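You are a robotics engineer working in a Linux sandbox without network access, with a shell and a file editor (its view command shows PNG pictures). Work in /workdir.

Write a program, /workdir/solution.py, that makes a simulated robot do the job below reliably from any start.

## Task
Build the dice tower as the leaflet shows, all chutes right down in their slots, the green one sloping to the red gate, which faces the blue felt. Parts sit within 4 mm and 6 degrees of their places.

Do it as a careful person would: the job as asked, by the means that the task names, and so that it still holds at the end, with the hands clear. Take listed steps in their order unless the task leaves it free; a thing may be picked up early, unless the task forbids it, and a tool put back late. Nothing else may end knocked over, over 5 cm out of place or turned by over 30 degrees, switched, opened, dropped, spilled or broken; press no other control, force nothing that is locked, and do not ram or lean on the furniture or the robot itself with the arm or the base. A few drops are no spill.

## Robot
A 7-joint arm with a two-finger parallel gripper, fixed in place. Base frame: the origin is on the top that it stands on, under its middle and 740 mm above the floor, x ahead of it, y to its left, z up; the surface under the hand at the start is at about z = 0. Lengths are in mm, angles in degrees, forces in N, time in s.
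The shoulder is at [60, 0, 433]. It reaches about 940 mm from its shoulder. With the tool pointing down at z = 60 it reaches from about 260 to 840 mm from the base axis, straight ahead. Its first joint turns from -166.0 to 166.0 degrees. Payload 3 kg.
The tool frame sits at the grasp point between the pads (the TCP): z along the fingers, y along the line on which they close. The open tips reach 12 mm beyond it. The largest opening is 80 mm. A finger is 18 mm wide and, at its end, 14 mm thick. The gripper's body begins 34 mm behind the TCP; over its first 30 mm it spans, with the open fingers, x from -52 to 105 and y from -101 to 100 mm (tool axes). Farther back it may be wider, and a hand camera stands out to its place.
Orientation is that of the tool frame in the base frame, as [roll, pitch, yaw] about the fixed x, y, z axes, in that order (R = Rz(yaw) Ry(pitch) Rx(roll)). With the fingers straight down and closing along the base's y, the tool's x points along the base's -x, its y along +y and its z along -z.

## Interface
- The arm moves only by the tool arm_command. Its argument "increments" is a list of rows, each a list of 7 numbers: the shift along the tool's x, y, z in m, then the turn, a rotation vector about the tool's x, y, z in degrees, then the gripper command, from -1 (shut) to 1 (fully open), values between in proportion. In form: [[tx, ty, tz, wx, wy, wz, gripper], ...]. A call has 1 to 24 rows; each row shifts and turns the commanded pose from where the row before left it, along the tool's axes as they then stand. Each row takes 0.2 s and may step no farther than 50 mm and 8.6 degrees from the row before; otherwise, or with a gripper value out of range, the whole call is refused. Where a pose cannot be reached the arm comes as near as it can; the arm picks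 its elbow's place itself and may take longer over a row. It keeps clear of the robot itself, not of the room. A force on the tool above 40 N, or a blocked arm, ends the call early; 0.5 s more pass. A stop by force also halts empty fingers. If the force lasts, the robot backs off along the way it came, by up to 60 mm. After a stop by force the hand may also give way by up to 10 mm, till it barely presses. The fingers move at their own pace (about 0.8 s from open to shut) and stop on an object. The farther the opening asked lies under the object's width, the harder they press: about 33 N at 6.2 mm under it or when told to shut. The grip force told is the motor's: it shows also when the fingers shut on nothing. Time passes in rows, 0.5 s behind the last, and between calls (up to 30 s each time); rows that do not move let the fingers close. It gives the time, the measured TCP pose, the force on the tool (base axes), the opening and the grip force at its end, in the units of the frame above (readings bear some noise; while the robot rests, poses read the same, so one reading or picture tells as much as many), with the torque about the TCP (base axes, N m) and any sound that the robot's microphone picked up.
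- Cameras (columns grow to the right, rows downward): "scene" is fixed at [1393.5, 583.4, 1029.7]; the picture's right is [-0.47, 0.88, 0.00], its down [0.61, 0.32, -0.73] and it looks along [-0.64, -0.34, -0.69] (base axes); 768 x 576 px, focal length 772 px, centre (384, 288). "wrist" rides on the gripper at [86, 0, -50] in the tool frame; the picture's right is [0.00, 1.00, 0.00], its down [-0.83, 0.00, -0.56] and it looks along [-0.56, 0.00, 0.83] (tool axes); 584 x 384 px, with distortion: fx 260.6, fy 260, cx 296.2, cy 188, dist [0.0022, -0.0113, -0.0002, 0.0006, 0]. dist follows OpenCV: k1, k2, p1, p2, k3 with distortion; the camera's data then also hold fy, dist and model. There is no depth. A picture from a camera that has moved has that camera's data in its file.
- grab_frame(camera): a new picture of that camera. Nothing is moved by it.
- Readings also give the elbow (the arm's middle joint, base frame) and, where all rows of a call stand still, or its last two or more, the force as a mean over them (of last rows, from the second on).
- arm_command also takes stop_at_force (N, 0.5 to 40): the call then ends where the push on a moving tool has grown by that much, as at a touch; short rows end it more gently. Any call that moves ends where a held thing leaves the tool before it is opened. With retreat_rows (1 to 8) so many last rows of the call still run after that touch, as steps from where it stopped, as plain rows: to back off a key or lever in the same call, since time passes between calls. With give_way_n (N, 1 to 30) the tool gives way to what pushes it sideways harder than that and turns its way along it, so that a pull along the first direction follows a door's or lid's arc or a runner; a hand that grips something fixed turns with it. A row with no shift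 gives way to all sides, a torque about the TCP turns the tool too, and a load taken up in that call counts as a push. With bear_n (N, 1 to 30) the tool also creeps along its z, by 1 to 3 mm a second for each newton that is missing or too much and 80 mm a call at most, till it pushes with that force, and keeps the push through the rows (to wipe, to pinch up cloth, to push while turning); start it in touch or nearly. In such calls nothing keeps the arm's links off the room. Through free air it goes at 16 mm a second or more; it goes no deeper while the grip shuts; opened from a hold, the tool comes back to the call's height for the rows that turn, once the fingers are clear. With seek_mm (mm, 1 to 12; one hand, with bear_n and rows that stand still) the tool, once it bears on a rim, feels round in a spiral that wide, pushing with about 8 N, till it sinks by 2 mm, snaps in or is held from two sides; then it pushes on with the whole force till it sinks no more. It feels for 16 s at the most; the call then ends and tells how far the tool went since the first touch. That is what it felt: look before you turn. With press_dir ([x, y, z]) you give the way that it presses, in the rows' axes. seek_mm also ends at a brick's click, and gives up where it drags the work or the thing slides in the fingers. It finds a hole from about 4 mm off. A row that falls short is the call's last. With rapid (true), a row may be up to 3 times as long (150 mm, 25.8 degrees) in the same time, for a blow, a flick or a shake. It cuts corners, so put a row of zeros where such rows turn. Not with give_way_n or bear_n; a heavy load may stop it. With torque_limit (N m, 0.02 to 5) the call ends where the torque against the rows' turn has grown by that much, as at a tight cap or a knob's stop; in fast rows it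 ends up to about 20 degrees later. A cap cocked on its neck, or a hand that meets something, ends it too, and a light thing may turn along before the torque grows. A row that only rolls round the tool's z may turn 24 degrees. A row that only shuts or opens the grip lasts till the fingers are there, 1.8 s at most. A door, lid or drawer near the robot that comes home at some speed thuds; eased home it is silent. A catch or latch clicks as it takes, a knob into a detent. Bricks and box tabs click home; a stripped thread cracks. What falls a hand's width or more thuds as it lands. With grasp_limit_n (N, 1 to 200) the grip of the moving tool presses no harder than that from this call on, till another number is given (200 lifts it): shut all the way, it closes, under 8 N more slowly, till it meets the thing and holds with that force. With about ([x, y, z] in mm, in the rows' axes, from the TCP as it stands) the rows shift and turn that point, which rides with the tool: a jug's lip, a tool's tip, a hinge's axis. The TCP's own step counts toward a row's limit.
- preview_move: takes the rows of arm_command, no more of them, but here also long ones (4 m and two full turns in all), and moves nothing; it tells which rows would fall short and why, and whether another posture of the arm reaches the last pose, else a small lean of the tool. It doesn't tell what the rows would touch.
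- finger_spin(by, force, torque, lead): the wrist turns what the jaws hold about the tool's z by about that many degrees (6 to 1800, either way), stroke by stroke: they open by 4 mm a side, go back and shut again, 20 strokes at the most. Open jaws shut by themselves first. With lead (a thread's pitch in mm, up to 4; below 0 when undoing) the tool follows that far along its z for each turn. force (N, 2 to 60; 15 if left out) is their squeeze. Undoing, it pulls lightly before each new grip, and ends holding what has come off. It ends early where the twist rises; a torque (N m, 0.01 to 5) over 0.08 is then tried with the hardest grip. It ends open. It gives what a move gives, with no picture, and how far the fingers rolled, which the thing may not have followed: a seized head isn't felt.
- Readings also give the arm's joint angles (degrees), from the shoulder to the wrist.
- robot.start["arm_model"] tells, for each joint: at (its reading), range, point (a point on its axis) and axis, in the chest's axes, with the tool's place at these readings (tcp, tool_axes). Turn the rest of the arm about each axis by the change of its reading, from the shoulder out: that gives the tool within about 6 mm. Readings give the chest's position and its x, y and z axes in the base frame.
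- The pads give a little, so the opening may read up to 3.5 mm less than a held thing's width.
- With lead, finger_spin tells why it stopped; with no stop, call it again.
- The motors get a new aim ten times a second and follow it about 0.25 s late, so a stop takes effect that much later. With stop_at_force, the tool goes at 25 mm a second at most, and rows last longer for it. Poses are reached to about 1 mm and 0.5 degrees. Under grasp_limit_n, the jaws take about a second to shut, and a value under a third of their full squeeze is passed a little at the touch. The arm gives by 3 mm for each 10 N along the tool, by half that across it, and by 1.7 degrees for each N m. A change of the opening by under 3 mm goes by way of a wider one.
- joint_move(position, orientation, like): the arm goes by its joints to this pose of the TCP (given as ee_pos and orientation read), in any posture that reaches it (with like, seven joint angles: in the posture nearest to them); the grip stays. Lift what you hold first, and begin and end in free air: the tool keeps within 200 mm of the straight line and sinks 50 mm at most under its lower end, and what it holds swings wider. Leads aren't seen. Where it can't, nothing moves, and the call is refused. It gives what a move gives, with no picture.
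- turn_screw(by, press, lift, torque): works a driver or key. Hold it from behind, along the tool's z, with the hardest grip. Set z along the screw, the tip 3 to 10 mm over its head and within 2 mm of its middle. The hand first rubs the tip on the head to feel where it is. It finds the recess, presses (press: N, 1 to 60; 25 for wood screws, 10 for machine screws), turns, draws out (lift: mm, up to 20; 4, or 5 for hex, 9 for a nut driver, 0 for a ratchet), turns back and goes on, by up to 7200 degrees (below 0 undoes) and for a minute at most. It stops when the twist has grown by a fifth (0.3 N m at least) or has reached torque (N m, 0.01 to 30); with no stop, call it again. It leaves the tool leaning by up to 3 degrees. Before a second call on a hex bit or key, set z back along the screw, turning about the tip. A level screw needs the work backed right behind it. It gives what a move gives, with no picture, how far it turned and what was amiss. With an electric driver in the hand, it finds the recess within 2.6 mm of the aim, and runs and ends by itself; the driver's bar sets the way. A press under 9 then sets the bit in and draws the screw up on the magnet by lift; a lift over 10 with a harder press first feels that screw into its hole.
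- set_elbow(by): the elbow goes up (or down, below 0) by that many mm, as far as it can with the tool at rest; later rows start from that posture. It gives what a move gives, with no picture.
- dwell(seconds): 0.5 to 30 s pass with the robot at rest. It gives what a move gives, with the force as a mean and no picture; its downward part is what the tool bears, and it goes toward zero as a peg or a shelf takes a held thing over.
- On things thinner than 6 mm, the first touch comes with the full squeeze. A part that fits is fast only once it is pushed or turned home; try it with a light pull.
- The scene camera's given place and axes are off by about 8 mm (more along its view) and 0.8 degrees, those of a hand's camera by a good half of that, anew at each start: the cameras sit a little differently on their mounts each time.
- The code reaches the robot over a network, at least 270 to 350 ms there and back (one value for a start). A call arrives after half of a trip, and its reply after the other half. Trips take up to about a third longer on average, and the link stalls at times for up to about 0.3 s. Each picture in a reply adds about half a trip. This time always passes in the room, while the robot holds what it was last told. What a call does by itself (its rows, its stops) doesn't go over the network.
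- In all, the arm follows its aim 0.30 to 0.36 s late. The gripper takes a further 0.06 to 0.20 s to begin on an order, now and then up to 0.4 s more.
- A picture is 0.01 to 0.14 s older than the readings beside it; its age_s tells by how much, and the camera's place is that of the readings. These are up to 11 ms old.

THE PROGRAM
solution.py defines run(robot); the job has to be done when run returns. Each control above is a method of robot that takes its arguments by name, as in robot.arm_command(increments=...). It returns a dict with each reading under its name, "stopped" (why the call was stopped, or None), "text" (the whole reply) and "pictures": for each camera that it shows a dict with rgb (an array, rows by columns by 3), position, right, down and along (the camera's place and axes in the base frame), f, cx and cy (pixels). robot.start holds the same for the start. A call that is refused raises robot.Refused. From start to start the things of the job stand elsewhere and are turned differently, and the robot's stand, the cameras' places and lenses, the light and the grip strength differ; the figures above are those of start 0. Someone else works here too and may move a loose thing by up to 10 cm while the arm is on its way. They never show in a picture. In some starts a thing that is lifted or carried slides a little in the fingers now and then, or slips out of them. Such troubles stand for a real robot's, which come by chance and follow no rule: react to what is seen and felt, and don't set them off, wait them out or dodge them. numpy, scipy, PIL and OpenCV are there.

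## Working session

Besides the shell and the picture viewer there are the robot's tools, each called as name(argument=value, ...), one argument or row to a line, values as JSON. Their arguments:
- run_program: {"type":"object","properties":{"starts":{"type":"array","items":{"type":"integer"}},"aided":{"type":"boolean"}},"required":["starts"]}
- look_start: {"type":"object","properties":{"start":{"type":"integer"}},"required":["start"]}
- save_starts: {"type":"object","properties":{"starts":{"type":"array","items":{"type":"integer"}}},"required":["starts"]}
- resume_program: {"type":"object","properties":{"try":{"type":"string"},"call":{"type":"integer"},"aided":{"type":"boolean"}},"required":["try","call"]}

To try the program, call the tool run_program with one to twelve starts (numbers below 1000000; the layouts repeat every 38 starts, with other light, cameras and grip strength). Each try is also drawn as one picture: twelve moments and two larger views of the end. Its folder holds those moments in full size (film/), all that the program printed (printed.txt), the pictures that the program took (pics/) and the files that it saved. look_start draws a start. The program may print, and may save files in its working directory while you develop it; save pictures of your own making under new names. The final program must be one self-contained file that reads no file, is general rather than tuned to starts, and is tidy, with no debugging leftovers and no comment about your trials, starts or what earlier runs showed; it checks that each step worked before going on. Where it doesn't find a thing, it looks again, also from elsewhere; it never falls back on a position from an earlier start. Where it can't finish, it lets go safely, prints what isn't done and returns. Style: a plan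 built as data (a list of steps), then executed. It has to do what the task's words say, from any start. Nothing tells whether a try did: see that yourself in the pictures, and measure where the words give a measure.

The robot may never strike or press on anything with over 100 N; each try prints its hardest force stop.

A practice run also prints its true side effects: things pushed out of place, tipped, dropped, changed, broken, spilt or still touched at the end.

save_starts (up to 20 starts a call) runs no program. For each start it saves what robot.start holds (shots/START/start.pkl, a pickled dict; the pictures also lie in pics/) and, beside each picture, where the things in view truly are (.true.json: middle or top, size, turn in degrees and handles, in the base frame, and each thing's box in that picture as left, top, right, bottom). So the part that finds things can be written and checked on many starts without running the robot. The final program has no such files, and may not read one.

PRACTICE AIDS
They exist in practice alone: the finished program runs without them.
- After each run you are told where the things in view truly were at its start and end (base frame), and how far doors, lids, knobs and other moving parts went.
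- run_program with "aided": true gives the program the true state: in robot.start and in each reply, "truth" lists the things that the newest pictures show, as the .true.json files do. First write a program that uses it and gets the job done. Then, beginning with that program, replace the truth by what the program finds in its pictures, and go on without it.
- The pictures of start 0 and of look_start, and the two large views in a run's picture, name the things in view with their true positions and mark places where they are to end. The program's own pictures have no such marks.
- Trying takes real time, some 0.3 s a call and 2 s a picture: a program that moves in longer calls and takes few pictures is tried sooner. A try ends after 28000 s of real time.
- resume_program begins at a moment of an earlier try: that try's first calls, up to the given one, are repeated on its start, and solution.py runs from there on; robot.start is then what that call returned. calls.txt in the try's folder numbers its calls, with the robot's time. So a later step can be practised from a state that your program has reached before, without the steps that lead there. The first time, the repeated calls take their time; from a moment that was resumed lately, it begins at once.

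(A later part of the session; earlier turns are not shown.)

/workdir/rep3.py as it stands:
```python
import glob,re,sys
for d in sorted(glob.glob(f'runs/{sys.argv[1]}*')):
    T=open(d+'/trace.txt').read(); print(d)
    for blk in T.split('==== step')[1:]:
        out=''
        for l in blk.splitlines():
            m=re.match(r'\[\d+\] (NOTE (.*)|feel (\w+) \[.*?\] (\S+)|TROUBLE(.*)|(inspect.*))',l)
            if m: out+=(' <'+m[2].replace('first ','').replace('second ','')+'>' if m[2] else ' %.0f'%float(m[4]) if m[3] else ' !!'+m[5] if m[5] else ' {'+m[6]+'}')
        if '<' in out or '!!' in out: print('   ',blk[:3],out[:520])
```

```bash
cd /workdir && cp final_v14.py solution.py; python3 rep3.py 046 | cut -c1-400
```

```text
runs/046_start156
     3   <TESTBACK side wall> !! Trouble('test drop') <recover False>
     4   <TESTSWING side wall 4.43 6.19> 25 <ledge 7.25> <swing 4.50> 1
     6   <hop refused 3> <hop refused 3> <hop refused 2> -1
     10  <TESTSWING blue wall -6.88 7.77> 26 <ledge 9.56> <swing -6.75> 13
runs/046_start168
     3   <TESTSWING side wall 6.60 5.67> <hop refused 3> 24 <ledge 6.93> <swing 7.00> 1
     4   <TESTBACK side wall> !! Trouble('test drop') <recover False>
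     9   <TESTSWING red wall 5.42 8.21> 27 <ledge 9.97> <swing 5.50> 1
     10  <TESTSWING blue wall -0.75 8.01> 28 <ledge 8.23> <swing -0.50> 14
runs/046_start169
     4   <hop refused 3> <hop refused 2> 1
     9   <TESTSWING red wall 5.11 9.99> 28 <ledge 11.49> <swing 5.50> 1
runs/046_start170
     3   <TESTSWING side wall -6.16 6.07> 25 <ledge 7.03> <swing -3.25> 19 19 20 19 19 19 21 21 19 19 21 19 <ledge 0.50> <swing -2.75> 21 21 20 20 1
     4   <TESTSWING side wall 3.30 7.60> 27 <ledge 8.29> <swing 5.75> 20 20 20 20 20 20 20 20 2
     9   <TESTSWING red wall -5.68 7.43> 26 <ledge 9.19> <swing -5.25> 1
     10  <TESTBACK blue wall> !! Trouble('test drop') <recover False>
runs/046_start171
     3   <TESTSWING side wall -0.36 8.33> 9
     4   <TESTSWING side wall 2.06 4.51> 24 <ledge 5.01> <swing 2.00> 20 20 20 1
     6   <hop refused 3> <hop refused 2> -1
     9   <TESTBACK red wall> !! Trouble('test drop') <recover False>
runs/046_start172
     3   <TESTSWING side wall 6.71 6.29> 25 <ledge 7.31> <swing 6.00> 1
     4   <TESTSWING side wall 1.47 8.63> 28 <ledge 9.14> <swing 1.75> 20 20 1
     9   <TESTBACK red wall> !! Trouble('test drop') <recover False>
runs/046_start173
     3   <TESTSWING side wall -0.27 5.39> 6
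     4   <TESTSWING side wall 1.38 5.35> 25 <ledge 5.92> <swing 0.75> 19 1
     9   <TESTSWING red wall 2.83 9.97> 29 <ledge 11.14> <swing 2.50> 1
     10  <TESTSWING blue wall 1.46 6.27> 26 <ledge 6.87> <swing 1.75> 18 16 20 18 19 19 18 19 20 19 14
runs/046_start174
     4   <TESTSWING side wall -4.80 8.61> 28 <ledge 9.98> <swing -4.50> 1
     9   <TESTSWING red wall 6.02 7.98> 26 <ledge 9.88> <swing 5.50> 1
     10  <TESTSWING blue wall -4.21 8.20> 27 <ledge 9.46> <swing -4.00> 12
runs/046_start175
     3   <TESTSWING side wall -3.10 6.78> 26 <ledge 7.61> <swing -2.75> 1
     4   <TESTSWING side wall 0.94 9.43> 30 <ledge 9.68> <swing 0.25> 20 1
     9   <TESTSWING red wall -3.84 8.57> 38 <ledge 20.89> <swing -3.75> 1
     10  <TESTSWING blue wall 3.30 7.21> 26 <ledge 8.30> <swing 3.50> 13
runs/046_start176
     3   16 <ledge 15.73> 1
     4   <TESTSWING side wall 0.16 5.21> 26 <ledge 5.10> <swing -0.00> 1
     9   <TESTSWING red wall 2.25 4.02> 23 <ledge 4.52> <swing 2.00> 1
     11  !! Trouble('the arm was stopped (the held thing left the tool; the commanded pose is now the measured one)') <recover False>
runs/046_start177
     3   23 <ledge 22.18> 1
     4   <TESTSWING side wall 0.65 8.55> 10
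     9   <TESTSWING red wall -5.20 5.86> 25 <ledge 7.60> <swing -5.50> 1
     11  !! Trouble('the crown has moved') <recover False>
     11  28 28 28 28 28 28 28 28 28 28 28 28 28 28 28 28 28 28 28 28 28 28 28 28 28 28 28 28 28 28 28 28 28 28 28 28 28 !! Catch('the crown does not go in') <recover True>
runs/046_start178
     3   <TESTBACK side wall> !! Trouble('test drop') <recover False>
     4   <TESTSWING side wall -6.50 7.06> 26 <ledge 7.81> <swing -6.75> 1
     9   <TESTSWING red wall -2.85 7.40> 26 <ledge 8.14> <swing -2.75> 1
```

```bash
cd /workdir && awk '/==== step 11/{f=1} f' runs/046_start177/trace.txt | grep -v "STOP\|feel True" | cut -c1-210 | head -150; cat strip.py
```

```text
[288] ==== step 11 put on the crown t 585.20 cpu 21.23
[289]   hop [ 94.   23.9  -3.7 146.2 -19.   22.3 -19.2] [ 63.8 393.  104. ] 0.10 590.00
[291] pic 62 wrist
[291]   fit 84 crown  pics [62] q 0.75 n 160 [-0.77 -0.46 -0.13 -0.   -0.   -0.18] [0.1  0.11 0.21 0.   0.   0.17]
[291] grip crown [ 0.  33.2 19.5  0.  -0.   0. ] 11 0.55 [ 92.28  29.92  -0.06 151.51  -1.28  -1.43  23.  ]
[292]   hop [ 93.6  13.4  -1.6 152.2  -8.2  21.8  -3.8] [ 47.2 389.4 153.4] 0.10 593.90
[293]   hop [ 91.9  29.8   0.2 151.5  -1.3  -1.1  23. ] [ 43.1 389.4  72.9] 0.10 595.70
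[296] pic 63 wrist
[296]   fit 85 crown  pics [63] q 0.13 n 170 [ 0.31 -0.89  0.02  0.01  0.01  0.11] [0.21 0.18 0.1  0.19 0.1  0.27]
[296] TROUBLE Trouble('the crown has moved')
[296] NOTE recover False
[297] ==== step 11 put on the crown t 601.40 cpu 21.92
[298]   hop [ 85.2  13.5   4.7 152.9  -2.3  20.4  14.3] [ 55.9 387.8 151.4] 34.10 603.50
[299]   hop [ 85.5  24.4   1.9 144.5  -2.   25.3   1.5] [ 75.1 395.  103.6] 34.10 605.00
[301] pic 64 wrist
[301]   fit 86 crown  pics [64] q 0.13 n 162 [-1.15 -3.14  0.    0.   -0.    0.46] [0.23 0.24 0.28 0.   0.   0.33]
[302]   hop [ 92.8 -15.1  -5.1 150.6  -1.3  63.7   1.2] [ 73.  339.8 318.5] 34.10 609.30
[304] pic 65 wrist
[304] spot crown 1.00
[304]   fit 87 crown  pics [65] q 0.83 n 136 [-0.08 -1.38  0.   -0.   -0.   -0.3 ] [0.2  0.22 0.   0.   0.   0.37]
[305]   hop [ 80.2  20.6   1.6 153.6  -1.9  19.9   1.4] [106.2 341.1 104.1] 34.10 613.70
[307] pic 66 wrist
[307]   fit 88 crown  pics [66] q 0.67 n 181 [-1.08  0.19 -0.02 -0.    0.    0.02] [0.11 0.1  0.21 0.   0.   0.16]
[307] grip crown [ 33.2  -0.   19.5  -0.   -0.  -90. ] 11 0.52 [ 82.85  29.28   4.88 154.88  30.45  -4.71  79.  ]
[308]   hop [ 82.   11.4  -3.2 156.3   4.3  20.3  23.7] [134.2 356.6 151.8] 34.10 618.00
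[309]   hop [ 82.5  29.6   6.2 154.4  36.1  -5.   74.3] [116.4 354.4  72.7] 34.10 620.50
[312] pic 67 wrist
[312]   fit 89 crown  pics [67] q 0.63 n 175 [ 0.58  1.   -0.04 -0.05 -0.02 -0.08] [0.08 0.13 0.09 0.14 0.09 0.13]
[312]   fit 90 crown  pics [66 67] q 0.60 n 332 [-0.22 -0.62 -0.22 -0.09 -0.03 -0.14] [0.07 0.1  0.07 0.14 0.09 0.11]
[315] closed 11.60
[316] pic 68 wrist
[316] in hand [0.91 0.02 0.07 0.1  0.21 0.24]
[319] pic 69 wrist
[319]   TRUTH held tower crown err(tool) [ 0.36 -0.76  8.79] tilt 0 est 0.21 yaw 158.00 est 67.79
[319]   fit 91 crown held pics [69] q 0.30 n 168 [ 0.58 -1.04 -0.04 -0.07 -0.13 -0.2 ] [0.15 0.22 0.27 0.18 0.22 0.17]
[319]   fit 92 crown held pics [69] q 0.22 n 131 [-0.97  1.23 -1.27  3.27 -1.23  0.25] [0.22 0.29 0.33 0.28 0.27 0.29]
[319]   fit 93 crown held pics [69] q 0.32 n 153 [ 1.03  2.48 -1.87 -3.7  -0.96  0.07] [0.2  0.22 0.3  0.18 0.26 0.18]
[319]   fit 94 crown held pics [69] q 0.29 n 165 [ 1.06  1.28 -1.62  0.91 -1.11  0.32] [0.18 0.24 0.23 0.18 0.21 0.2 ]
[319]   fit 95 crown held pics [69] q 0.32 n 168 [ 0.11 -1.24 -0.3  -0.03  0.64 -0.87] [0.14 0.24 0.28 0.18 0.24 0.2 ]
[319]   fit 96 crown held pics [69] q 0.55 n 176 [ 0.23 -0.2  -5.14  0.36 -0.19 -0.21] [0.09 0.15 0.17 0.14 0.16 0.11]
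[319]   fit 97 crown held pics [69] q 0.55 n 176 [ 0.22 -0.28 -1.25  0.36 -0.11 -0.23] [0.09 0.15 0.17 0.14 0.15 0.11]
[319]   fit 98 crown held pics [69] q 0.55 n 176 [ 0.2  -0.34  2.67  0.36 -0.06 -0.24] [0.09 0.15 0.17 0.14 0.15 0.11]
[319]   fit 99 crown held pics [69] q 0.55 n 178 [ 0.18 -0.39  6.58  0.35  0.01 -0.25] [0.09 0.15 0.17 0.14 0.16 0.11]
[319]   fit 100 crown held pics [69] q 0.26 n 189 [ 0.17 -0.12  0.88  0.21  0.07 -0.29] [0.17 0.26 0.33 0.22 0.3  0.22]
[320]   hop [ 72.1   2.4  -5.9 162.4  20.   15.9  63.5] [214.4 324.9 187.8] 11.00 640.90
[321]   hop [ 54.    6.6 -17.9 136.7   4.1  36.8  37.8] [466.4 295.3 274.1] 11.00 643.60
[322]   hop [ 45.1  26.2  -7.7 111.8   4.3  41.8  36.7] [551.8 380.  245.6] 11.00 646.40
[324] pic 70 wrist
[324]   TRUTH held tower crown err(tool) [ 0.06  0.11 -0.32] tilt 1 est 0.27 yaw 178.00 est 88.18
[324]   fit 101 crown held pics [70] q 0.59 n 176 [ 0.04  0.27 -0.03 -0.71  0.05  0.14] [0.09 0.15 0.19 0.13 0.16 0.12]
[324]   fit 102 crown held pics [70] q 0.34 n 167 [ 0.65  1.03 -1.47 -0.13 -0.48  0.36] [0.12 0.21 0.24 0.16 0.22 0.17]
[324]   fit 103 crown held pics [70] q 0.33 n 169 [ 1.29 -0.85 -0.86  2.2  -0.8   0.91] [0.12 0.23 0.22 0.16 0.2  0.16]
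[324]   fit 104 crown held pics [70] q 0.59 n 175 [ 0.06  0.42 -3.8  -0.85 -0.08  0.23] [0.09 0.16 0.2  0.13 0.18 0.12]
[324]   fit 105 crown held pics [70] q 0.59 n 175 [ 0.04  0.3   0.02 -0.82  0.06  0.17] [0.09 0.16 0.2  0.13 0.17 0.12]
[324]   fit 106 crown held pics [70] q 0.59 n 177 [ 0.01  0.19  3.85 -0.79  0.19  0.12] [0.09 0.15 0.2  0.13 0.18 0.12]
[324]   fit 107 crown held pics [70] q 0.31 n 188 [-0.04  0.74 -0.99 -1.44 -0.67  0.64] [0.16 0.25 0.38 0.22 0.32 0.21]
[324]   fit 108 crown held pics [70] q 0.31 n 189 [ 0.11  0.22  2.37 -0.21  0.03  0.22] [0.15 0.25 0.34 0.21 0.29 0.21]
[324]   fit 109 crown held pics [70] q 0.27 n 194 [-0.13 -0.6   4.71 -0.98  1.12 -0.38] [0.17 0.25 0.39 0.23 0.34 0.23]
[324]   fit 110 crown held pics [70] q 0.29 n 202 [-1.12  2.48 -0.9  -2.58 -0.1   0.24] [0.17 0.23 0.41 0.26 0.39 0.24]
[324]   fit 111 base  pics [70] q 0.63 n 156 [-0.11  0.62 -0.   -0.    0.   -0.06] [0.17 0.27 0.   0.   0.   0.16]
[324]   fit 112 base  pics [70] q 0.60 n 163 [-0.05  0.12 -0.   -0.    0.    0.12] [0.11 0.12 0.   0.   0.   0.08]
[324]   fit 113 first side wall  pics [70] q 0.79 n 19 [-0.01  0.03  0.   -0.54 -0.   -0.01] [0.39 0.39 0.1  0.18 0.2  0.49]
[324] wall first side wall [-0.07 31.06 -0.24] [  1.21  32.47 178.79]
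[324]   fit 114 second side wall  pics [70] q 0.81 n 171 [-0.21 -0.03 -0.01 -0.03 -0.09  0.45] [0.18 0.21 0.1  0.09 0.1  0.25]
[324] wall second side wall [  0.25 -31.02   0.2 ] [  0.27 -31.1  178.77]
[324]   fit 115 red wall  pics [70] q 0.78 n 67 [-0.19 -0.13  0.    0.02 -0.08 -0.13] [0.27 0.33 0.1  0.14 0.12 0.46]
[324] wall red wall [ 30.33   0.12 -89.72] [ 30.79  -0.02 178.85]
[324]   fit 116 blue wall  pics [70] q 0.57 n 112 [ 0.09  0.39  0.    0.37 -0.    0.35] [0.32 0.28 0.1  0.11 0.14 0.41]
[324] wall blue wall [-30.68  -0.11 -88.98] [-30.93  -0.55 179.32]
[328] pic 71 wrist
[328]   TRUTH held tower crown err(tool) [ 0.6  -0.23 -0.04] tilt 1 est 0.27 yaw 178.00 est 88.35
[328]   fit 117 crown held pics [71] q 0.52 n 176 [-0.01 -0.08 -0.21  0.31 -0.04 -0.04] [0.09 0.16 0.19 0.13 0.17 0.12]
[328]   fit 118 crown held pics [71] q 0.33 n 168 [ 0.17  0.62 -1.43  0.58 -0.8   0.36] [0.11 0.22 0.25 0.17 0.23 0.15]
[328]   fit 119 crown held pics [71] q 0.32 n 166 [ 0.75 -1.28 -1.36  3.91 -0.85  0.76] [0.13 0.24 0.25 0.16 0.22 0.18]
[328]   fit 120 crown held pics [71] q 0.53 n 177 [-0.11 -0.28 -3.91  0.77 -0.35 -0.1 ] [0.09 0.16 0.18 0.14 0.16 0.12]
[328]   fit 121 crown held pics [71] q 0.53 n 178 [-0.09 -0.35 -0.01  0.76 -0.27 -0.14] [0.09 0.16 0.17 0.13 0.16 0.12]
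[328]   fit 122 crown held pics [71] q 0.52 n 176 [ 0.02 -0.2   3.53  0.37  0.18 -0.12] [0.09 0.16 0.2  0.14 0.18 0.12]
[328]   fit 123 crown held pics [71] q 0.33 n 189 [ 0.04  0.22 -2.06  1.79 -0.6   0.34] [0.15 0.24 0.3  0.18 0.26 0.19]
[328]   fit 124 crown held pics [71] q 0.31 n 196 [-1.06 -1.27  0.12 -0.26  1.06 -0.73] [0.15 0.25 0.33 0.18 0.26 0.19]
[328]   fit 125 crown held pics [71] q 0.31 n 197 [-1.07 -1.51  3.64 -0.33  1.34 -0.78] [0.15 0.24 0.32 0.18 0.26 0.19]
[328]   fit 126 crown held pics [71] q 0.25 n 193 [ -0.52   0.36   0.09 -10.2    0.2   -0.2 ] [0.19 0.26 0.46 0.25 0.43 0.23]
[328]   fit 127 crown held pics [71] q 0.34 n 83 [-1.04 -1.81 -1.6  -2.13  0.34  0.26] [0.2  0.17 0.55 0.52 0.54 0.18]
[328]   fit 128 crown held pics [71] q 0.34 n 83 [-0.02 -0.01 -0.13 -0.2   0.   -0.04] [0.19 0.16 0.5  0.54 0.47 0.18]
[328]   fit 129 crown held pics [71] q 0.29 n 94 [  1.13  -2.18  -1.41 -11.33   0.1    0.03] [0.31 0.18 0.53 0.59 0.64 0.2 ]
[328]   fit 130 crown held pics [71] q 0.28 n 92 [ 0.72  0.09 -0.14  0.71  0.73  0.26] [0.29 0.2  0.53 0.54 0.57 0.21]
[328]   fit 131 crown held pics [71] q 0.45 n 117 [ -0.97  -0.92   6.   -13.99   1.26  -0.3 ] [0.19 0.2  0.48 0.38 0.47 0.15]
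[328]   fit 132 crown held pics [71] q 0.45 n 117 [-0.03  0.06 -1.54 -0.02 -0.31  0.06] [0.19 0.21 0.66 0.39 0.56 0.16]
[328]   fit 133 crown held pics [71] q 0.53 n 178 [-0.1  -0.35 -0.11 14.11 -0.25 -0.13] [0.09 0.16 0.18 0.13 0.16 0.12]
[328]   fit 134 crown held pics [71] q 0.53 n 178 [-0.   -0.01  0.   -0.01  0.01 -0.03] [0.09 0.16 0.18 0.13 0.16 0.12]
[328]   fit 135 crown held pics [71] q 0.53 n 176 [-0.   -0.1  -0.28  4.82  0.03 -0.07] [0.09 0.16 0.2  0.14 0.18 0.12]
[328]   fit 136 crown held pics [71] q 0.53 n 176 [-0.   -0.01 -0.01  0.    0.01 -0.01] [0.09 0.16 0.19 0.14 0.17 0.12]
[328]   fit 137 crown held pics [71] q 0.53 n 178 [-0.1  -0.36  0.02 -3.67 -0.28 -0.14] [0.09 0.16 0.18 0.13 0.16 0.12]
[328]   fit 138 crown held pics [71] q 0.53 n 178 [-0.    0.01  0.   -0.01 -0.    0.  ] [0.09 0.16 0.17 0.13 0.16 0.12]
[328]   fit 139 crown held pics [71] q 0.53 n 178 [ -0.1   -0.36   0.06 -12.54  -0.3   -0.13] [0.09 0.16 0.18 0.13 0.16 0.12]
[328]   fit 140 crown held pics [71] q 0.53 n 178 [-0.   -0.01  0.01 -0.03 -0.01 -0.  ] [0.09 0.16 0.18 0.13 0.16 0.12]
[328]   fit 141 crown held pics [71] q 0.33 n 126 [ 0.12  5.9   2.57  0.69 -0.4   0.55] [0.21 0.28 0.17 0.16 0.19 0.24]
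[328]   fit 142 crown held pics [71] q 0.33 n 126 [ 0.11  0.18  0.08  0.04 -0.03  0.08] [0.2  0.26 0.16 0.16 0.19 0.23]
[328]   fit 143 crown held pics [71] q 0.39 n 118 [-0.57 -2.98 -6.39  0.2  -0.7   1.07] [0.23 0.4  0.18 0.17 0.2  0.35]
[328]   fit 144 crown held pics [71] q 0.39 n 118 [-0.06 -0.17 -0.07 -0.02  0.05 -0.09] [0.22 0.38 0.18 0.17 0.19 0.32]
[328]   fit 145 crown held pics [71] q 0.47 n 55 [-1.03  7.72 -1.28  5.6   0.19 -1.91] [0.35 0.41 1.1  1.75 0.16 0.54]
[328]   fit 146 crown held pics [71] q 0.55 n 39 [-1.02  0.25 -0.18  0.12  0.01  0.07] [0.36 0.31 0.87 1.36 0.17 0.47]
[328]   fit 147 base  pics [71] q 0.60 n 169 [-0.08  0.39  0.   -0.    0.   -0.18] [0.16 0.22 0.   0.   0.   0.13]
[328]   fit 148 base  pics [71] q 0.59 n 168 [-0.04  0.01 -0.   -0.    0.    0.01] [0.11 0.12 0.   0.   0.   0.08]
[328]   fit 149 first side wall  pics [71] q 0.17 n 2 [-0.   -0.01 -0.    0.01 -0.    0.01] [0.4  0.39 0.1  0.79 0.2  0.5 ]
[328] wall first side wall [-0.07 31.06 -0.24] [  1.21  32.47 178.79]
[328]   fit 150 second side wall  pics [71] q 0.70 n 172 [-0.06 -0.09 -0.02  0.09  0.03  0.32] [0.16 0.19 0.1  0.1  0.09 0.27]
[328] wall second side wall [  0.18 -31.07   0.52] [  0.3  -31.44 178.75]
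[328]   fit 151 red wall  pics [71] q 0.59 n 67 [ 0.09  0.03 -0.    0.01 -0.    0.02] [0.29 0.34 0.1  0.23 0.16 0.47]
[328] wall red wall [ 30.37   0.02 -89.7 ] [ 30.79  -0.1  178.85]
[328]   fit 152 blue wall  pics [71] q 0.54 n 116 [ 0.28  0.09 -0.01 -0.16  0.15  0.08] [0.32 0.27 0.1  0.12 0.15 0.42]
[328] wall blue wall [-30.68  -0.11 -88.98] [-30.93  -0.55 179.32]
[365] TROUBLE Catch('the crown does not go in')
[365] NOTE recover True
[368]   hop [ 48.4   6.3 -11.2 126.4   0.4  55.8  28.5] [468.3 308.  321.2] 11.00 858.70
[369]   hop [ 52.4  36.1  -6.8 112.4   8.7  76.6  30.1] [356.3 327.6 148.3] 11.00 860.80
[370]   hop [55.9 50.   1.6 98.1  2.5 76.4  1. ] [312.3 415.3  81.7] 11.00 862.70
[372] pic 72 wrist
[372]   TRUTH held tower crown err(tool) [-17.6    2.91   9.77] tilt 45 est 90.07 yaw -124.00 est 144.39
[372]   fit 153 crown held pics [72] q 0.31 n 40 [-0.98 -0.61  0.4   0.04  0.21  0.23] [0.37 0.57 0.38 0.46 0.25 0.46]
[372]   fit 154 crown held pics [72] q 0.34 n 27 [ 0.01  0.31  0.5   2.09  0.23 -0.02] [0.67 0.71 1.17 1.46 0.3  0.87]
[372]   fit 155 crown held pics [72] q 0.33 n 34 [-1.76 -1.16  0.79  0.74  0.27  0.6 ] [0.5  0.59 1.12 1.42 0.29 0.66]
[372]   fit 156 crown held pics [72] q 0.28 n 46 [-2.39  1.13  0.26  1.28  0.07  0.45] [0.43 0.51 1.08 1.35 0.27 0.51]
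[372]   fit 157 crown held pics [72] q 0.33 n 42 [-0.38 -2.56  0.41 -0.26  0.04  0.81] [0.44 0.47 1.2  1.55 0.26 0.57]
[372]   fit 158 crown held pics [72] q 0.38 n 45 [ 0.12 -2.64  0.33 -0.88  0.09  0.67] [0.5  0.44 1.21 1.57 0.23 0.61]
[372]   fit 159 crown held pics [72] q 0.37 n 45 [-0.22  0.94 -0.26 -0.05 -0.03  0.3 ] [0.51 0.43 1.18 1.52 0.24 0.61]
[372]   fit 160 crown held pics [72] q 0.25 n 72 [ 0.89 -1.66  0.12 -1.75  0.19  0.22] [0.58 0.77 0.6  0.77 0.25 0.81]
[372]   fit 161 crown held pics [72] q 0.27 n 72 [ 1.53 -1.78 -0.2  -2.09  0.17  0.26] [0.36 0.64 1.13 1.46 0.25 0.54]
[372]   fit 162 crown held pics [72] q 0.26 n 73 [ 1.12  0.59 -0.52 -1.82  0.09 -0.41] [0.46 0.62 0.9  1.15 0.27 0.69]
[372]   fit 163 crown held pics [72] q 0.48 n 177 [ 2.41 -8.16  2.54 -4.52  0.03  1.63] [0.11 0.17 0.22 0.16 0.19 0.12]
[372]   fit 164 crown held pics [72] q 0.48 n 177 [ 0.01  0.01  0.06 -0.01 -0.02 -0.  ] [0.11 0.17 0.22 0.16 0.18 0.12]
[372]   fit 165 crown held pics [72] q 0.20 n 176 [ 3.68 -0.02  1.39 -2.68  1.29 -0.07] [0.17 0.3  0.31 0.19 0.28 0.22]
[372]   fit 166 crown held pics [72] q 0.21 n 177 [ 0.06  0.06  0.04 -0.02  0.02  0.03] [0.17 0.28 0.28 0.17 0.27 0.21]
[372]   fit 167 crown held pics [72] q 0.29 n 114 [-0.15 -2.71  2.78  2.63  1.26 -0.06] [0.19 0.36 0.24 0.2  0.26 0.31]
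[372]   fit 168 crown held pics [72] q 0.29 n 114 [ 0.   -0.05 -0.02 -0.02  0.03 -0.02] [0.19 0.34 0.23 0.2  0.25 0.3 ]
[372]   fit 169 crown held pics [72] q 0.28 n 70 [ 0.1  -3.49  0.71  5.24  0.33  1.18] [0.59 0.67 0.27 0.25 0.35 0.92]
[372]   fit 170 crown held pics [72] q 0.25 n 107 [ 0.9  -1.21 -1.21 -6.43 -0.21  0.33] [0.34 0.45 0.25 0.21 0.31 0.51]
[372]   fit 171 crown held pics [72] q 0.35 n 44 [-0.63 -2.38  1.45  2.58  0.11  1.29] [0.58 0.49 1.46 1.89 0.24 0.74]
[372]   fit 172 crown held pics [72] q 0.35 n 44 [ 0.07  0.    0.01 -0.01  0.01  0.09] [0.42 0.4  1.02 1.32 0.23 0.54]
[372]   fit 173 crown held pics [72] q 0.29 n 49 [-1.09  0.48 -0.99 -3.08  0.02  0.53] [0.73 0.76 1.42 1.72 0.3  0.96]
[372]   fit 174 crown held pics [72] q 0.34 n 51 [ 0.61 -2.01  0.61 -0.54  0.13  0.3 ] [0.62 0.67 1.07 1.3  0.23 0.79]
[372]   fit 175 crown held pics [72] q 0.26 n 120 [ 1.16  0.31 -1.55  1.07 -0.59 -0.7 ] [0.33 0.86 0.23 0.16 0.22 0.69]
[372]   fit 176 crown held pics [72] q 0.30 n 85 [-0.47 -0.02 -1.97 -4.22 -0.08  0.02] [0.75 0.81 0.16 0.14 0.22 0.78]
[372]   fit 177 crown held pics [72] q 0.29 n 165 [ 1.6  -1.76 -0.16 -2.87 -0.53  0.7 ] [0.19 0.57 0.26 0.16 0.24 0.38]
[372]   fit 178 crown held pics [72] q 0.28 n 165 [-0.04 -0.04  0.02  0.02  0.    0.05] [0.18 0.52 0.24 0.16 0.24 0.37]
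[372]   fit 179 crown held pics [72] q 0.24 n 152 [ 1.99 -0.36  1.61 -6.01 -0.8   0.19] [0.2  0.81 0.41 0.27 0.31 0.52]
[372]   fit 180 crown held pics [72] q 0.26 n 165 [-0.24 -0.26 -0.81 -2.88 -0.15 -0.05] [0.17 0.67 0.3  0.2  0.25 0.41]
[372]   fit 181 crown held pics [72] q 0.24 n 161 [  7.27   2.02   0.05 -16.12  -0.81   1.36] [0.16 0.67 0.34 0.2  0.32 0.5 ]
[372]   fit 182 crown held pics [72] q 0.25 n 165 [-1.92 -0.25 -0.74 -2.25  0.06 -0.37] [0.17 0.61 0.27 0.18 0.25 0.42]
[372] put down False 0.00 [323.48 369.51  45.7 ] [-0.  1.  0.]
[376] ==== step 11 put on the crown t 878.40 cpu 41.59
"""strip.py out cols run:index ... : tiles of the raw wrist pictures"""
import sys,glob,cv2,numpy as np
ims=[]
for a in sys.argv[3:]:
    r,ii=a.split(':'); fs=sorted(glob.glob(f'/workdir/runs/{r}*/pics/*_wrist.png'))
    for i in ii.split(','):
        f=[x for x in fs if x.split('/')[-1].startswith(i[1:])][0] if i[0]=='n' else fs[int(i)]
        im=(255*(cv2.imread(f)/255.)**.7).astype(np.uint8)[::-1,::-1].copy(); cv2.putText(im,r[-3:]+' '+f.split('/')[-1][:3],(5,22),0,.7,(0,255,255),2); ims.append(im)
c=int(sys.argv[2]); ims+=[np.zeros_like(ims[0])]*(-len(ims)%c)
cv2.imwrite('/workdir/v/'+sys.argv[1]+'.jpg',np.vstack([np.hstack(ims[i:i+c]) for i in range(0,len(ims),c)]))
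```

```bash
cd /workdir && cat src/e_*
```

```text
# --------------------------------------------------------------------------------- pictures

MOUNT = shift(86.1, 0, -50.2) @ ry(-34.2) @ rz(90)      # the wrist camera's nominal place on the tool


def ramp(value, low, high):
    return np.clip((value - low) / (high - low), 0, 1)


def log_colour(rgb):
    """Log brightness, and log red and blue against green."""
    logs = np.log(cv2.GaussianBlur(rgb, (0, 0), 0.7) + 6)
    return np.stack([logs.mean(2), logs[..., 0] - logs[..., 1], logs[..., 2] - logs[..., 1]], 2)


def table_colour(rgb):
    """The log colour of the table: the commonest one in mid-picture that is clearly warmer than the greys."""
    rows, columns = rgb.shape[0] // 8, rgb.shape[1] // 8
    colour = log_colour(rgb)[rows:-rows:3, columns:-columns:3].reshape(-1, 3)
    colour = colour[colour[:, 0] > np.percentile(colour[:, 0], 30)]
    warm, levels = colour[:, 1] - colour[:, 2], np.arange(0, 0.8, 0.02)
    votes = (np.abs(warm[:, None] - levels) < 0.06).mean(0) * (levels + 0.1) ** 2 * (levels > np.percentile(warm, 5) + 0.2)
    return np.median(colour[np.abs(warm - levels[votes.argmax()]) < 0.1], 0)


class Picture:
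    """A picture with its camera. `tool` is the tool's pose, for pictures from the wrist."""

    def __init__(self, data, correction, q, opening, on_wrist, white=None):
        self.rgb = np.asarray(data["rgb"], np.float32)
        axes = Rotation.from_matrix(np.array([data["right"], data["down"], data["along"]]).T).as_matrix()
        self.given = frame(axes, data["position"])
        self.correction, self.q, self.opening = correction, q, opening
        self.tool = self.given @ inv(MOUNT) if on_wrist else None
        self.focal = np.array([data["f"], data.get("fy", data["f"])])
        self.centre = np.array([data["cx"], data["cy"]]) - 0.5
        self.lens = data.get("dist", np.zeros(5))
        self.white = table_colour(self.rgb) if white is None else white
        self.free = self.unobstructed()
        self.maps = None

    @property
    def pose(self):
        return self.given @ self.correction

    def project(self, points):
        local = (points - self.pose[:3, 3]) @ self.pose[:3, :3]
        x, y = (np.clip(local[..., i] / np.maximum(local[..., 2], 1), -2, 2) for i in (0, 1))
        k1, k2, p1, p2, k3 = self.lens
        r2 = np.minimum(x * x + y * y, 2.5)
        scale = 1 + r2 * (k1 + r2 * (k2 + r2 * k3))
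        bent = np.stack([x * scale + 2 * p1 * x * y + p2 * (r2 + 2 * x * x),
                         y * scale + p1 * (r2 + 2 * y * y) + 2 * p2 * x * y], -1)
        return np.where(local[..., 2:] > 1, bent * self.focal + self.centre, -99)

    def unobstructed(self):
        """1 where the picture shows the room, 0 on the robot and along the border."""
        free = np.zeros(self.rgb.shape[:2], np.uint8)
        free[3:-3, 3:-3] = 1
        if self.tool is not None:
            for side, sections in itertools.product((-1, 1), (((10, -1, 15), (-11, -1, 15)),
                                                               ((-9, 4, 16), (-27, 10, 28), (-45, 10, 28)))):
                corners = [(x, side * (self.opening / 2 + y), z) for z, *ys in sections for y in ys for x in (-11, 11)]
                hull = cv2.convexHull(self.project(apply(self.tool, corners)).round().astype(np.int32))
                cv2.fillConvexPoly(free, hull, 0)
            return free
        links = chain(np.array([self.q]))
        balls = np.vstack([place_balls(link, own)[0] for link, own in zip(links, BALLS)]
                          + [place_balls(links.tool, finger_balls(self.opening))[0]]
                          + [(*SHOULDER[:2], z, 80) for z in range(150, 500, 70)])
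        depths = np.maximum((balls[:, :3] - self.pose[:3, 3]) @ self.pose[:3, 2], 50)
        for at, radius in zip(self.project(balls[:, :3]), (balls[:, 3] + 18) * self.focal[0] / depths):
            cv2.circle(free, tuple(int(v) for v in at), int(radius), 0, -1)
        return free

    def block(self, points):
        """Leaves the area that some points span out of all searches."""
        local = apply(inv(self.pose), points)
        ahead = points[local[:, 2] > np.abs(local[:, :2]).max(1) / 2]
        if len(ahead) > 2:
            cv2.fillConvexPoly(self.free, cv2.convexHull(self.project(ahead).astype(np.int32)), 0)

    def index(self, pixels):
        height, width = self.free.shape
        return (np.clip(pixels[..., 1] + 0.5, 0, height - 1).astype(int),
                np.clip(pixels[..., 0] + 0.5, 0, width - 1).astype(int))

    def row_steps(self):
        """How much each pixel speaks for a step in colour from one row to the next; below 0 speaks against one."""
        rgb = cv2.blur(self.rgb, (3, 1))
        contrast = np.linalg.norm(np.roll(rgb, 1, 0) - np.roll(rgb, -1, 0), axis=2) / (rgb.mean(2) + 40)
        peaks = contrast ** 2 / (contrast ** 2 + 0.1 ** 2) * (contrast >= cv2.dilate(contrast, np.ones((3, 1))))
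        steps = np.max([np.roll(peaks, rows, 0) * np.exp(-0.3 * rows ** 2) for rows in range(-3, 4)], 0) - 0.3
        steps[:3] = steps[-3:] = 0.2
        return steps

    def colours(self):
        """How well each pixel fits each name in COLOURS, judged against the table's wood."""
        if self.maps is None:
            light, red, blue = np.moveaxis(log_colour(self.rgb) - self.white + [0, 0.16, -0.25], 2, 0)
            neutral = 1 - ramp(np.abs(red - blue), 0.2, 0.32)
            maps = {"blue": ramp(blue - red, 0.3, 0.5), "green": ramp(np.minimum(-red, 0.1 - blue), 0.1, 0.25),
                    "yellow": ramp(-blue, 0.45, 0.65) * ramp(red, -0.1, 0.05) * (1 - ramp(red, 0.4, 0.55)),
                    "red": ramp(red + 0.4 * blue, 0.3, 0.5)}
            neutral = neutral * (1 - maps["green"])
            maps["wood"] = ramp(red - blue, 0.16, 0.3) * (1 - maps["yellow"]) * (1 - maps["red"])
            maps["brown"] = maps["wood"] * ramp(red, 0.17, 0.24)
            maps["table"] = maps["wood"] - maps["brown"]
            maps["sand"] = ramp(-red, -0.135, -0.105) * ramp(red, 0, 0.04) * ramp(-blue, 0.03, 0.1) * (1 - maps["yellow"])
            around = cv2.blur(light, (25, 25))
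            maps["grey"] = neutral * (1 - ramp(light, -0.25, 0.05))
            maps["white"] = neutral * ramp(light, -0.35, 0.05)
            maps["stone"] = neutral * np.maximum(ramp(light, -0.3, 0), ramp(light - around, 0.05, 0.25))
            maps["dark"] = ramp(cv2.blur(light, (11, 11)) - light, 0.02, 0.2)
            maps["ground"] = np.maximum(maps["wood"], maps["grey"] * ramp(blue - red, 0.02, 0.08))
            self.maps = np.stack([maps[name] for name in COLOURS]).astype(np.float32)
        return self.maps


# ------------------------------------------------------------- finding things by their colours

COLOURS = ("blue", "green", "yellow", "red", "wood", "brown", "table", "sand", "grey", "white", "stone", "dark", "ground")


def grid(xs, ys, zs):
    return np.array(list(itertools.product(*(np.atleast_1d(v) for v in (xs, ys, zs)))), float)


def border(x, y, z, count=5):
    """Points round a rectangle of given half sizes."""
    share = np.linspace(-0.85, 0.85, count)
    return np.r_[grid(share * x, (-y, y), z), grid((-x, x), share * y, z)]


class Sign:
    """How a thing looks: groups of (colour, weight, points). A weight below 0 speaks against it there.

    The very first point, with its colour, is the key that picks the places worth trying.
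    """

    def __init__(self, *groups, turns=360):
        self.turns = turns
        self.points = np.concatenate([points for _, _, points in groups])
        self.colours = np.concatenate([[COLOURS.index(name)] * len(points) for name, _, points in groups])
        self.weights = np.concatenate([[weight / len(points)] * len(points) for _, weight, points in groups])

    def match(self, poses, pictures):
        """How well the pictures agree with each pose, 0 to 1; what none of them shows counts for little."""
        out = []
        for some in np.array_split(poses, 1 + len(poses) // 2000):
            points = self.points @ some[:, :3, :3].transpose(0, 2, 1) + some[:, None, :3, 3]
            total, seen = 0.0, 0.0
            for picture in pictures:
                at = picture.index(picture.project(points))
                value = picture.colours()[(self.colours, *at)]
                total = total + np.where(self.weights < 0, 1 - value, value) * picture.free[at]
                seen = seen + picture.free[at]
            agreement = np.where(seen > 0, total / np.maximum(seen, 1), np.where(self.weights < 0, 0.6, 0.3))
            out.append(agreement @ np.abs(self.weights) / np.abs(self.weights).sum())
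        return np.concatenate(out)

    def clues(self, pictures, around, radius, step, heights):
        """Points on a grid round a place, and for each picture how strongly it shows the key colour there."""
        offsets = np.arange(-radius, radius + 1, step)
        cells = grid(around[0] + offsets, around[1] + offsets, heights)
        maps = [cv2.dilate(picture.colours()[self.colours[0]], np.ones((5, 5))) * picture.free for picture in pictures]
        return cells, np.array([shown[picture.index(picture.project(cells))] for shown, picture in zip(maps, pictures)])

    def spot(self, pictures, around, radius, levels=(0.0,), step=10.0):
        """The upright pose within a radius of a place that fits the pictures best, and how well."""
        cells, strength = self.clues(pictures, around, radius, step, levels[0] + self.points[0, 2])
        cells = cells[strength.max(0) > 0.5]
        if not len(cells):
            return None, 0.0
        turns = spin(2, np.arange(0, self.turns, 7.5))
        poses = frame(turns, cells[::1 + len(cells) // 1500, None] - turns @ self.points[0]).reshape(-1, 4, 4)
        rng = np.random.default_rng(0)
        for spread in (0.6, 0.35, 0.2, 0.1):
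            best = poses[np.argsort(-self.match(poses, pictures))[:40]]
            poses = np.repeat(best, 25, 0) @ twist(rng.normal(0, spread, (25 * len(best), 6)) * [step, step, 0, 0, 0, 7.5])
            poses[:, 2, 3] = rng.choice(levels, len(poses))
            poses = np.r_[best, poses]
        quality = self.match(poses, pictures)
        return poses[quality.argmax()], quality.max()

    def seek(self, pictures, around, radius, stances):
        """Like spot, for a thing that may lie in any way; the stances are the likeliest."""
        cells, strength = self.clues(pictures, around, radius, 8.0, (4, 18, 32, 50, 75, 100))
        votes = (strength > 0.5).sum(0)
        if not votes.any():
            return None, 0.0
        rng, count = np.random.default_rng(0), 40000
        cells = np.concatenate([rng.choice(cells[votes >= min(least, votes.max())], count // 2) for least in (1, 2)])
        body = self.points[self.weights > 0]
        lean = rng.normal(0, 1, (count, 6)) * rng.choice((4, 12, 90), (count, 1)) * [0, 0, 0, 1, 1, 0]
        poses = frame(spin(2, rng.uniform(0, 360, count)), cells) @ twist(lean) @ rng.choice(stances, count)
        poses = poses @ frame(np.eye(3), -rng.choice(body, count))
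        for spread in 7 * 0.8 ** np.arange(12):
            lowest = (poses[:, 2, :3] @ body.T).min(1) + poses[:, 2, 3]
            poses[:, 2, 3] += np.clip(lowest, 2, 40) - lowest
            quality = self.match(poses, pictures)
            best = poses[np.argsort(-quality)[:int(20 + 25 * spread)]]
            moves = twist(rng.normal(0, spread, (20 * len(best), 6)) * rng.choice((0.2, 1), (20 * len(best), 6)))
            poses = np.r_[best, np.repeat(best, 20, 0) @ shift(*body.mean(0)) @ moves @ shift(*-body.mean(0))]
        return best[0], quality.max()


def span(half, count):
    return np.linspace(-half, half, count)


def on_board(xs, heights):
    return apply(BOARD, grid(xs, 0, heights))


SIGNS = {
    "leaflet": Sign(("blue", 1, on_board((130, 102, 158), (68, 46, 90))),
                    ("white", 2, np.r_[on_board(span(200, 9), (6, 297)), on_board((-203, 203), span(135, 7) + 153)]),
                    ("white", 1, on_board(span(180, 6), span(110, 4) + 153)),
                    ("yellow", 0.3, on_board(55 + span(8, 2), 68 + span(10, 2))),
                    ("white", -2, np.r_[on_board(span(200, 7), 322), on_board((-224, 224), span(135, 6) + 153)]),
                    ("wood", 1, grid(span(200, 9), -108, 0))),
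    "base": Sign(("blue", 3, grid((45, 1, 23, 67, 89), (0, -34, -17, 17, 34), 10)),
                 ("brown", 2, np.r_[border(42, 45, 28), grid(span(15, 2), span(15, 2), 28)] + TOWER[:3, 3] * X),
                 ("wood", 1, np.r_[grid(45 + span(50, 6), (-48, 48), 28), grid(103, span(40, 4), 28)]),
                 ("dark", 1, np.r_[grid(span(15, 4), (-31, 31), 27), grid((-31, 31), span(20, 4), 27)] - 55 * X),
                 ("table", 1.5, border(116, 61, 14, 7))),
    "chute tray": Sign(("green", 1.5, grid((55, 27, 41, 69, 83), 75, (58, 48, 68))),
                       ("yellow", 2, grid(55 + span(30, 5), (5, -65), (30, 42))),
                       ("wood", 1, grid(55 + span(22, 3), (40, -30), 20)),
                       ("grey", 1.5, border(108, 113, 8)), ("wood", 1.5, border(136, 141, 4))),
    "wall tray": Sign(("red", 2, grid((-55, -81, -29), -65, (100, 80, 155, 175))),
                      ("blue", 1.5, grid(-55 + span(26, 4), 5, (100, 155, 165, 175))),
                      ("grey", 1.5, border(108, 113, 8)), ("wood", 1.5, border(136, 141, 4))),
    "crown": Sign(("stone", 3, np.r_[grid(33.5, 0, 27), border(33.5, 33.5, 27, 7), grid((-33, 33), (-33, 33), 29)]),
                  ("stone", -1.5, grid(span(13, 3), span(13, 3), 16)),
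                  ("stone", -2, border(51, 51, 16)), ("ground", 1, border(58, 58, 8)), turns=90),
}


def silhouette(shape, colour):
    """The sign of a part seen from any side: its colour within its outline, and none of that just outside."""
    if shape is CROWN:
        return Sign((colour, 2, np.r_[border(36, 36, 5), border(33, 33, 16), border(33, 33, 26, 3)]),
                    (colour, -1, np.r_[border(52, 52, 15), grid(span(10, 2), span(10, 2), 15)]))
    edge = np.flatnonzero(shape.points[:, 1] > 2)
    edge = edge[::len(edge) // 36]
    rim, out = shape.points[edge] * [1, 0, 1], shape.first_normal[edge]
    face = grid(span(shape.half[0] - 10, 3), 0, shape.middle[2] + span(shape.half[2] - 10, 5))
    inside, outside = np.r_[face, rim - 3 * out], rim + 3 * out
    return Sign((colour, 1, inside[shape.contains(inside)]), (colour, -1, outside[~shape.contains(outside)]))


# ---------------------------------------------------------------- measuring things by their edges


class Thing:
    """A solid in the room. While it is held, its pose is given in the tool's frame."""

    def __init__(self, name, shape, pose=None, held=False):
        self.name, self.shape, self.pose, self.held = name, shape, pose, held

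    def seen_at(self, picture):
        if not self.held:
            return self.pose
        return (tool_pose(picture.q) if picture.tool is None else picture.tool) @ self.pose

    def box(self, margin=0.0):
        return self.pose @ shift(*self.shape.middle), self.shape.half + margin


Edges = namedtuple("Edges", "offsets strengths by_thing by_camera pixels normals")


def find_edges(picture, thing, others, pivot, reach):
    """Looks across a thing's visible edges for steps in colour, up to `reach` pixels to either side."""
    shape, pose, camera = thing.shape, thing.seen_at(picture), picture.pose
    eye = apply(inv(pose), camera[:3, 3])
    sight = unit(eye - shape.points)
    facing = np.stack([(sight * shape.first_normal).sum(1), (sight * shape.second_normal).sum(1)])
    points = apply(pose, shape.points)
    pixels = picture.project(points)
    tangents = picture.project(points + shape.tangents @ pose[:3, :3].T * 0.5) - pixels
    scale = picture.focal[0] / np.linalg.norm(eye - shape.points, axis=1)
    sliver = (facing.min(0) > 0) & (facing.min(0) * shape.depths * scale < 2)
    keep = np.flatnonzero((facing.max(0) > 0) & ~sliver & (picture.free[picture.index(pixels)] > 0)
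                          & (np.linalg.norm(tangents, axis=1) > 0.12 * scale))
    for other in [thing] + [o for o in others if o is not thing and o.pose is not None]:
        to_other = inv(other.seen_at(picture))
        keep = keep[~other.shape.hides(apply(to_other, camera[:3, 3]), apply(to_other, points[keep]))]
    if not len(keep):
        return None
    points, pixels, tangents = points[keep], pixels[keep], unit(tangents[keep])
    normals = np.c_[-tangents[:, 1], tangents[:, 0]]

    across = np.arange(-reach - 1, reach + 1.01, 0.5)
    at = (pixels[:, None, None] + across[:, None, None] * normals[:, None, None]
          + np.array([-1.2, 0, 1.2])[:, None] * tangents[:, None, None]).astype(np.float32)
    flat = at.reshape(len(keep), -1, 2)
    profile = cv2.remap(picture.rgb, flat[..., 0], flat[..., 1], cv2.INTER_CUBIC, borderMode=cv2.BORDER_REPLICATE)
    profile = profile.reshape(len(keep), len(across), 3, 3).mean(2)
    step = np.linalg.norm(profile[:, 2:] - profile[:, :-2], axis=2)
    before, here, after = step[:, :-2], step[:, 1:-1], step[:, 2:]
    offsets = across[2:-2] + 0.25 * (before - after) / np.minimum(before - 2 * here + after, -1e-6)
    contrast = here / (profile[:, 2:-2].mean(2) + 40)
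    strengths = contrast ** 2 / (contrast ** 2 + 0.07 ** 2) * ((here >= before) & (here > after))
    strengths *= picture.free[picture.index(at[:, 2:-2, 1])]
    order = np.argsort(-strengths, axis=1)[:, :int(2 + reach / 2)]
    offsets, strengths = np.take_along_axis(offsets, order, 1), np.take_along_axis(strengths, order, 1)

    local = apply(inv(camera), points)
    slope = np.c_[normals * picture.focal, -(normals * picture.focal * local[:, :2]).sum(1) / local[:, 2]] / local[:, 2:]
    own = slope @ camera[:3, :3].T @ pose[:3, :3]
    return Edges(np.where(strengths > 0, offsets, 99), strengths,
                 np.c_[own, np.radians(np.cross(shape.points[keep] - pivot, own))],
                 -np.c_[slope, np.radians(np.cross(local, slope))], pixels, normals)


def gather(pictures, thing, others, pivot, reach):
    found = [e for e in (find_edges(p, thing, others, pivot, reach) for p in pictures) if e is not None]
    return Edges(*map(np.concatenate, zip(*found))) if found else None


def agreement(edges, moves, width):
    """How well the steps found agree with edges moved by so many pixels (rows: proposals)."""
    table = np.arange(-64, 64.01, 0.25)
    value = (edges.strengths[:, None] * np.exp(-0.5 * ((table[:, None] - edges.offsets[:, None]) / width) ** 2)).max(2)
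    column = np.clip((moves + 64.125) * 4, 0, len(table) - 1).astype(int)
    return value[np.arange(len(value)), column].mean(1)


def search(edges, doubt):
    """The change of pose, within the doubt about it, that lays most edges on steps."""
    rng = np.random.default_rng(0)
    pick = rng.permutation(len(edges.offsets))[:500]
    edges = Edges(*(field[pick] for field in edges))
    tries = np.r_[np.zeros((1, 6)), rng.normal(0, 1.2, (5000, 6))]
    size = np.sqrt(np.mean((edges.by_thing * doubt) ** 2, 0)) + 1e-6
    for width in (2.2, 1.5, 1.0, 0.7, 0.6):
        value = agreement(edges, tries * doubt @ edges.by_thing.T, width) - 0.002 * (tries ** 2).sum(1)
        best = tries[np.argsort(-value)[:40]]
        tries = np.r_[best, np.repeat(best, 50, 0) + rng.normal(0, 1, (2000, 6)) * np.minimum(0.5, 0.5 * width / size)]
    return best[0] * doubt


def nearest_steps(edges, moves, width):
    """For each edge point: the miss to its likeliest step, and the weight that it deserves."""
    miss = edges.offsets - moves[:, None]
    weight = edges.strengths / (1 + (miss / width) ** 2) ** 2
    best = weight.argmax(1)[:, None]
    return np.take_along_axis(miss, best, 1)[:, 0], np.take_along_axis(weight, best, 1)[:, 0]


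Fit = namedtuple("Fit", "quality count moved spread")


def fit(pictures, thing, others, doubt, pivot=(0, 0, 0)):
    """Moves a thing to where its edges are seen; `doubt` is how far off it may be along and round its axes."""
    doubt, pivot = np.array(doubt, float) + 1e-4, np.array(pivot, float)
    start, total = thing.pose @ shift(*pivot), np.zeros(6)
    edges = gather(pictures, thing, others, pivot, 2)
    if edges is None:
        return Fit(0.0, 0, total, doubt)
    reach = np.percentile(np.linalg.norm(edges.by_thing * doubt, axis=1), 90) * 2.5
    for rounds in ((min(reach, 40), 6) if reach > 12 else (reach,) if reach > 1.5 else ()):
        edges = gather(pictures, thing, others, pivot, int(rounds + 2))
        if edges is not None:
            total += search(edges, doubt * min(1, rounds / reach))
            thing.pose = start @ twist(total) @ shift(*-pivot)
    for width in (1.2, 0.8):
        edges = gather(pictures, thing, others, pivot, 4)
        if edges is None:
            return Fit(0.0, 0, total, doubt)
        change = np.zeros(6)
        for _ in range(8):
            miss, weight = nearest_steps(edges, edges.by_thing @ change, width)
            information = edges.by_thing.T * weight @ edges.by_thing + np.diag(doubt ** -2)
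            change += np.linalg.solve(information, edges.by_thing.T @ (weight * miss) - (total + change) / doubt ** 2)
        total += change
        thing.pose = start @ twist(total) @ shift(*-pivot)
    quality = agreement(edges, (edges.by_thing @ change)[None], 0.8)[0]
    return Fit(quality, len(miss), total, np.sqrt(np.diag(np.linalg.inv(information))))


def best_fit(pictures, thing, poses, others, doubts, pivot=(0, 0, 0)):
    """Fits a thing from each of some poses, once for each doubt; gives the best pose reached and its quality."""
    results = []
    for pose in poses:
        trial = Thing(thing.name, thing.shape, pose, thing.held)
        quality = [fit(pictures, trial, others, doubt, pivot).quality for doubt in doubts][-1]
        results.append((trial.pose, quality))
    return max(results, key=lambda result: result[1])


def swing_of(pictures, part):
    """The pose of a held plate that is seen edge-on and may have swung in the fingers; its foot keeps its height.

    Its corners show as steps across the narrow strip that it makes in the pictures.
    """
    corners = np.insert(inset(part.shape.prisms[0][0][0], -0.5), 1, 0, axis=1)
    corners = corners[(np.abs(corners[:, 0]) > part.shape.half[0] - 1) | (corners[:, 2] < 1)]
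    nudges, steps, options = grid(span(1.5, 7), 0, span(1.5, 7)), [picture.row_steps() for picture in pictures], []
    for angle in span(14, 113):
        turn = inv(part.pose) @ ry(angle) @ part.pose
        pose = part.pose @ shift(0, 0, -apply(turn, corners)[:, 2].min()) @ turn
        value = -0.07 * abs(angle) - 0.14 * (nudges ** 2).sum(1)
        for picture, step in zip(pictures, steps):
            eye = apply(inv(picture.tool @ pose), picture.pose[:3, 3]) * [1, 0, 1]
            pixels = picture.project(apply(picture.tool @ pose, corners[~part.shape.hides(eye, corners)] + nudges[:, None]))
            rows = pixels[len(nudges) // 2, :, 1]
            value = value + step[picture.index(pixels)] @ (1 / (np.abs(rows[:, None] - rows) < 2.5).sum(1))
        options.append((value.max(), pose))
    return max(options, key=lambda option: option[0])[1]


def calibrate(pictures, thing, correction):
    """Finds the camera's true place on its mount, together with a thing that stands on the table."""
    doubt = np.array([6, 6, 9, 0.6, 0.6, 0.6, 30, 30, 0.02, 0.005, 0.005, 10])
    rough = []
    for picture in pictures:
        single = Thing(thing.name, thing.shape, thing.pose)
        fit([picture], single, [], (7, 7, 7, 0.4, 0.4, 2))
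        rough.append(inv(picture.pose) @ single.pose)

    def mismatch(x):
        place = thing.pose @ twist(x[6:])
        return np.r_[np.concatenate([untwist(inv(place) @ p.given @ twist(x[:6]) @ seen) * [1, 1, 1, 2, 2, 2]
                                     for p, seen in zip(pictures, rough)]), 0.5 * x / doubt]

    x = least_squares(mismatch, np.zeros(12), loss="soft_l1").x
    correction[:] = twist(x[:6])
    thing.pose = thing.pose @ shift(x[6], x[7]) @ rz(x[11])
    for width in (2.0, 1.2, 0.8, 0.8):
        edges = gather(pictures, thing, [], np.zeros(3), 5)
        slopes = np.c_[edges.by_camera, edges.by_thing]
        known, change = np.r_[untwist(correction), np.zeros(6)], np.zeros(12)
        for _ in range(8):
            miss, weight = nearest_steps(edges, slopes @ change, width)
            change += np.linalg.solve(slopes.T * weight @ slopes + np.diag(doubt ** -2),
                                      slopes.T @ (weight * miss) - (known + change) / doubt ** 2)
        correction[:] = correction @ twist(change[:6])
        thing.pose = thing.pose @ shift(*change[6:8]) @ rz(change[11])
    return [fit([p], Thing(thing.name, thing.shape, thing.pose), [], np.zeros(6)).quality for p in pictures]
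```

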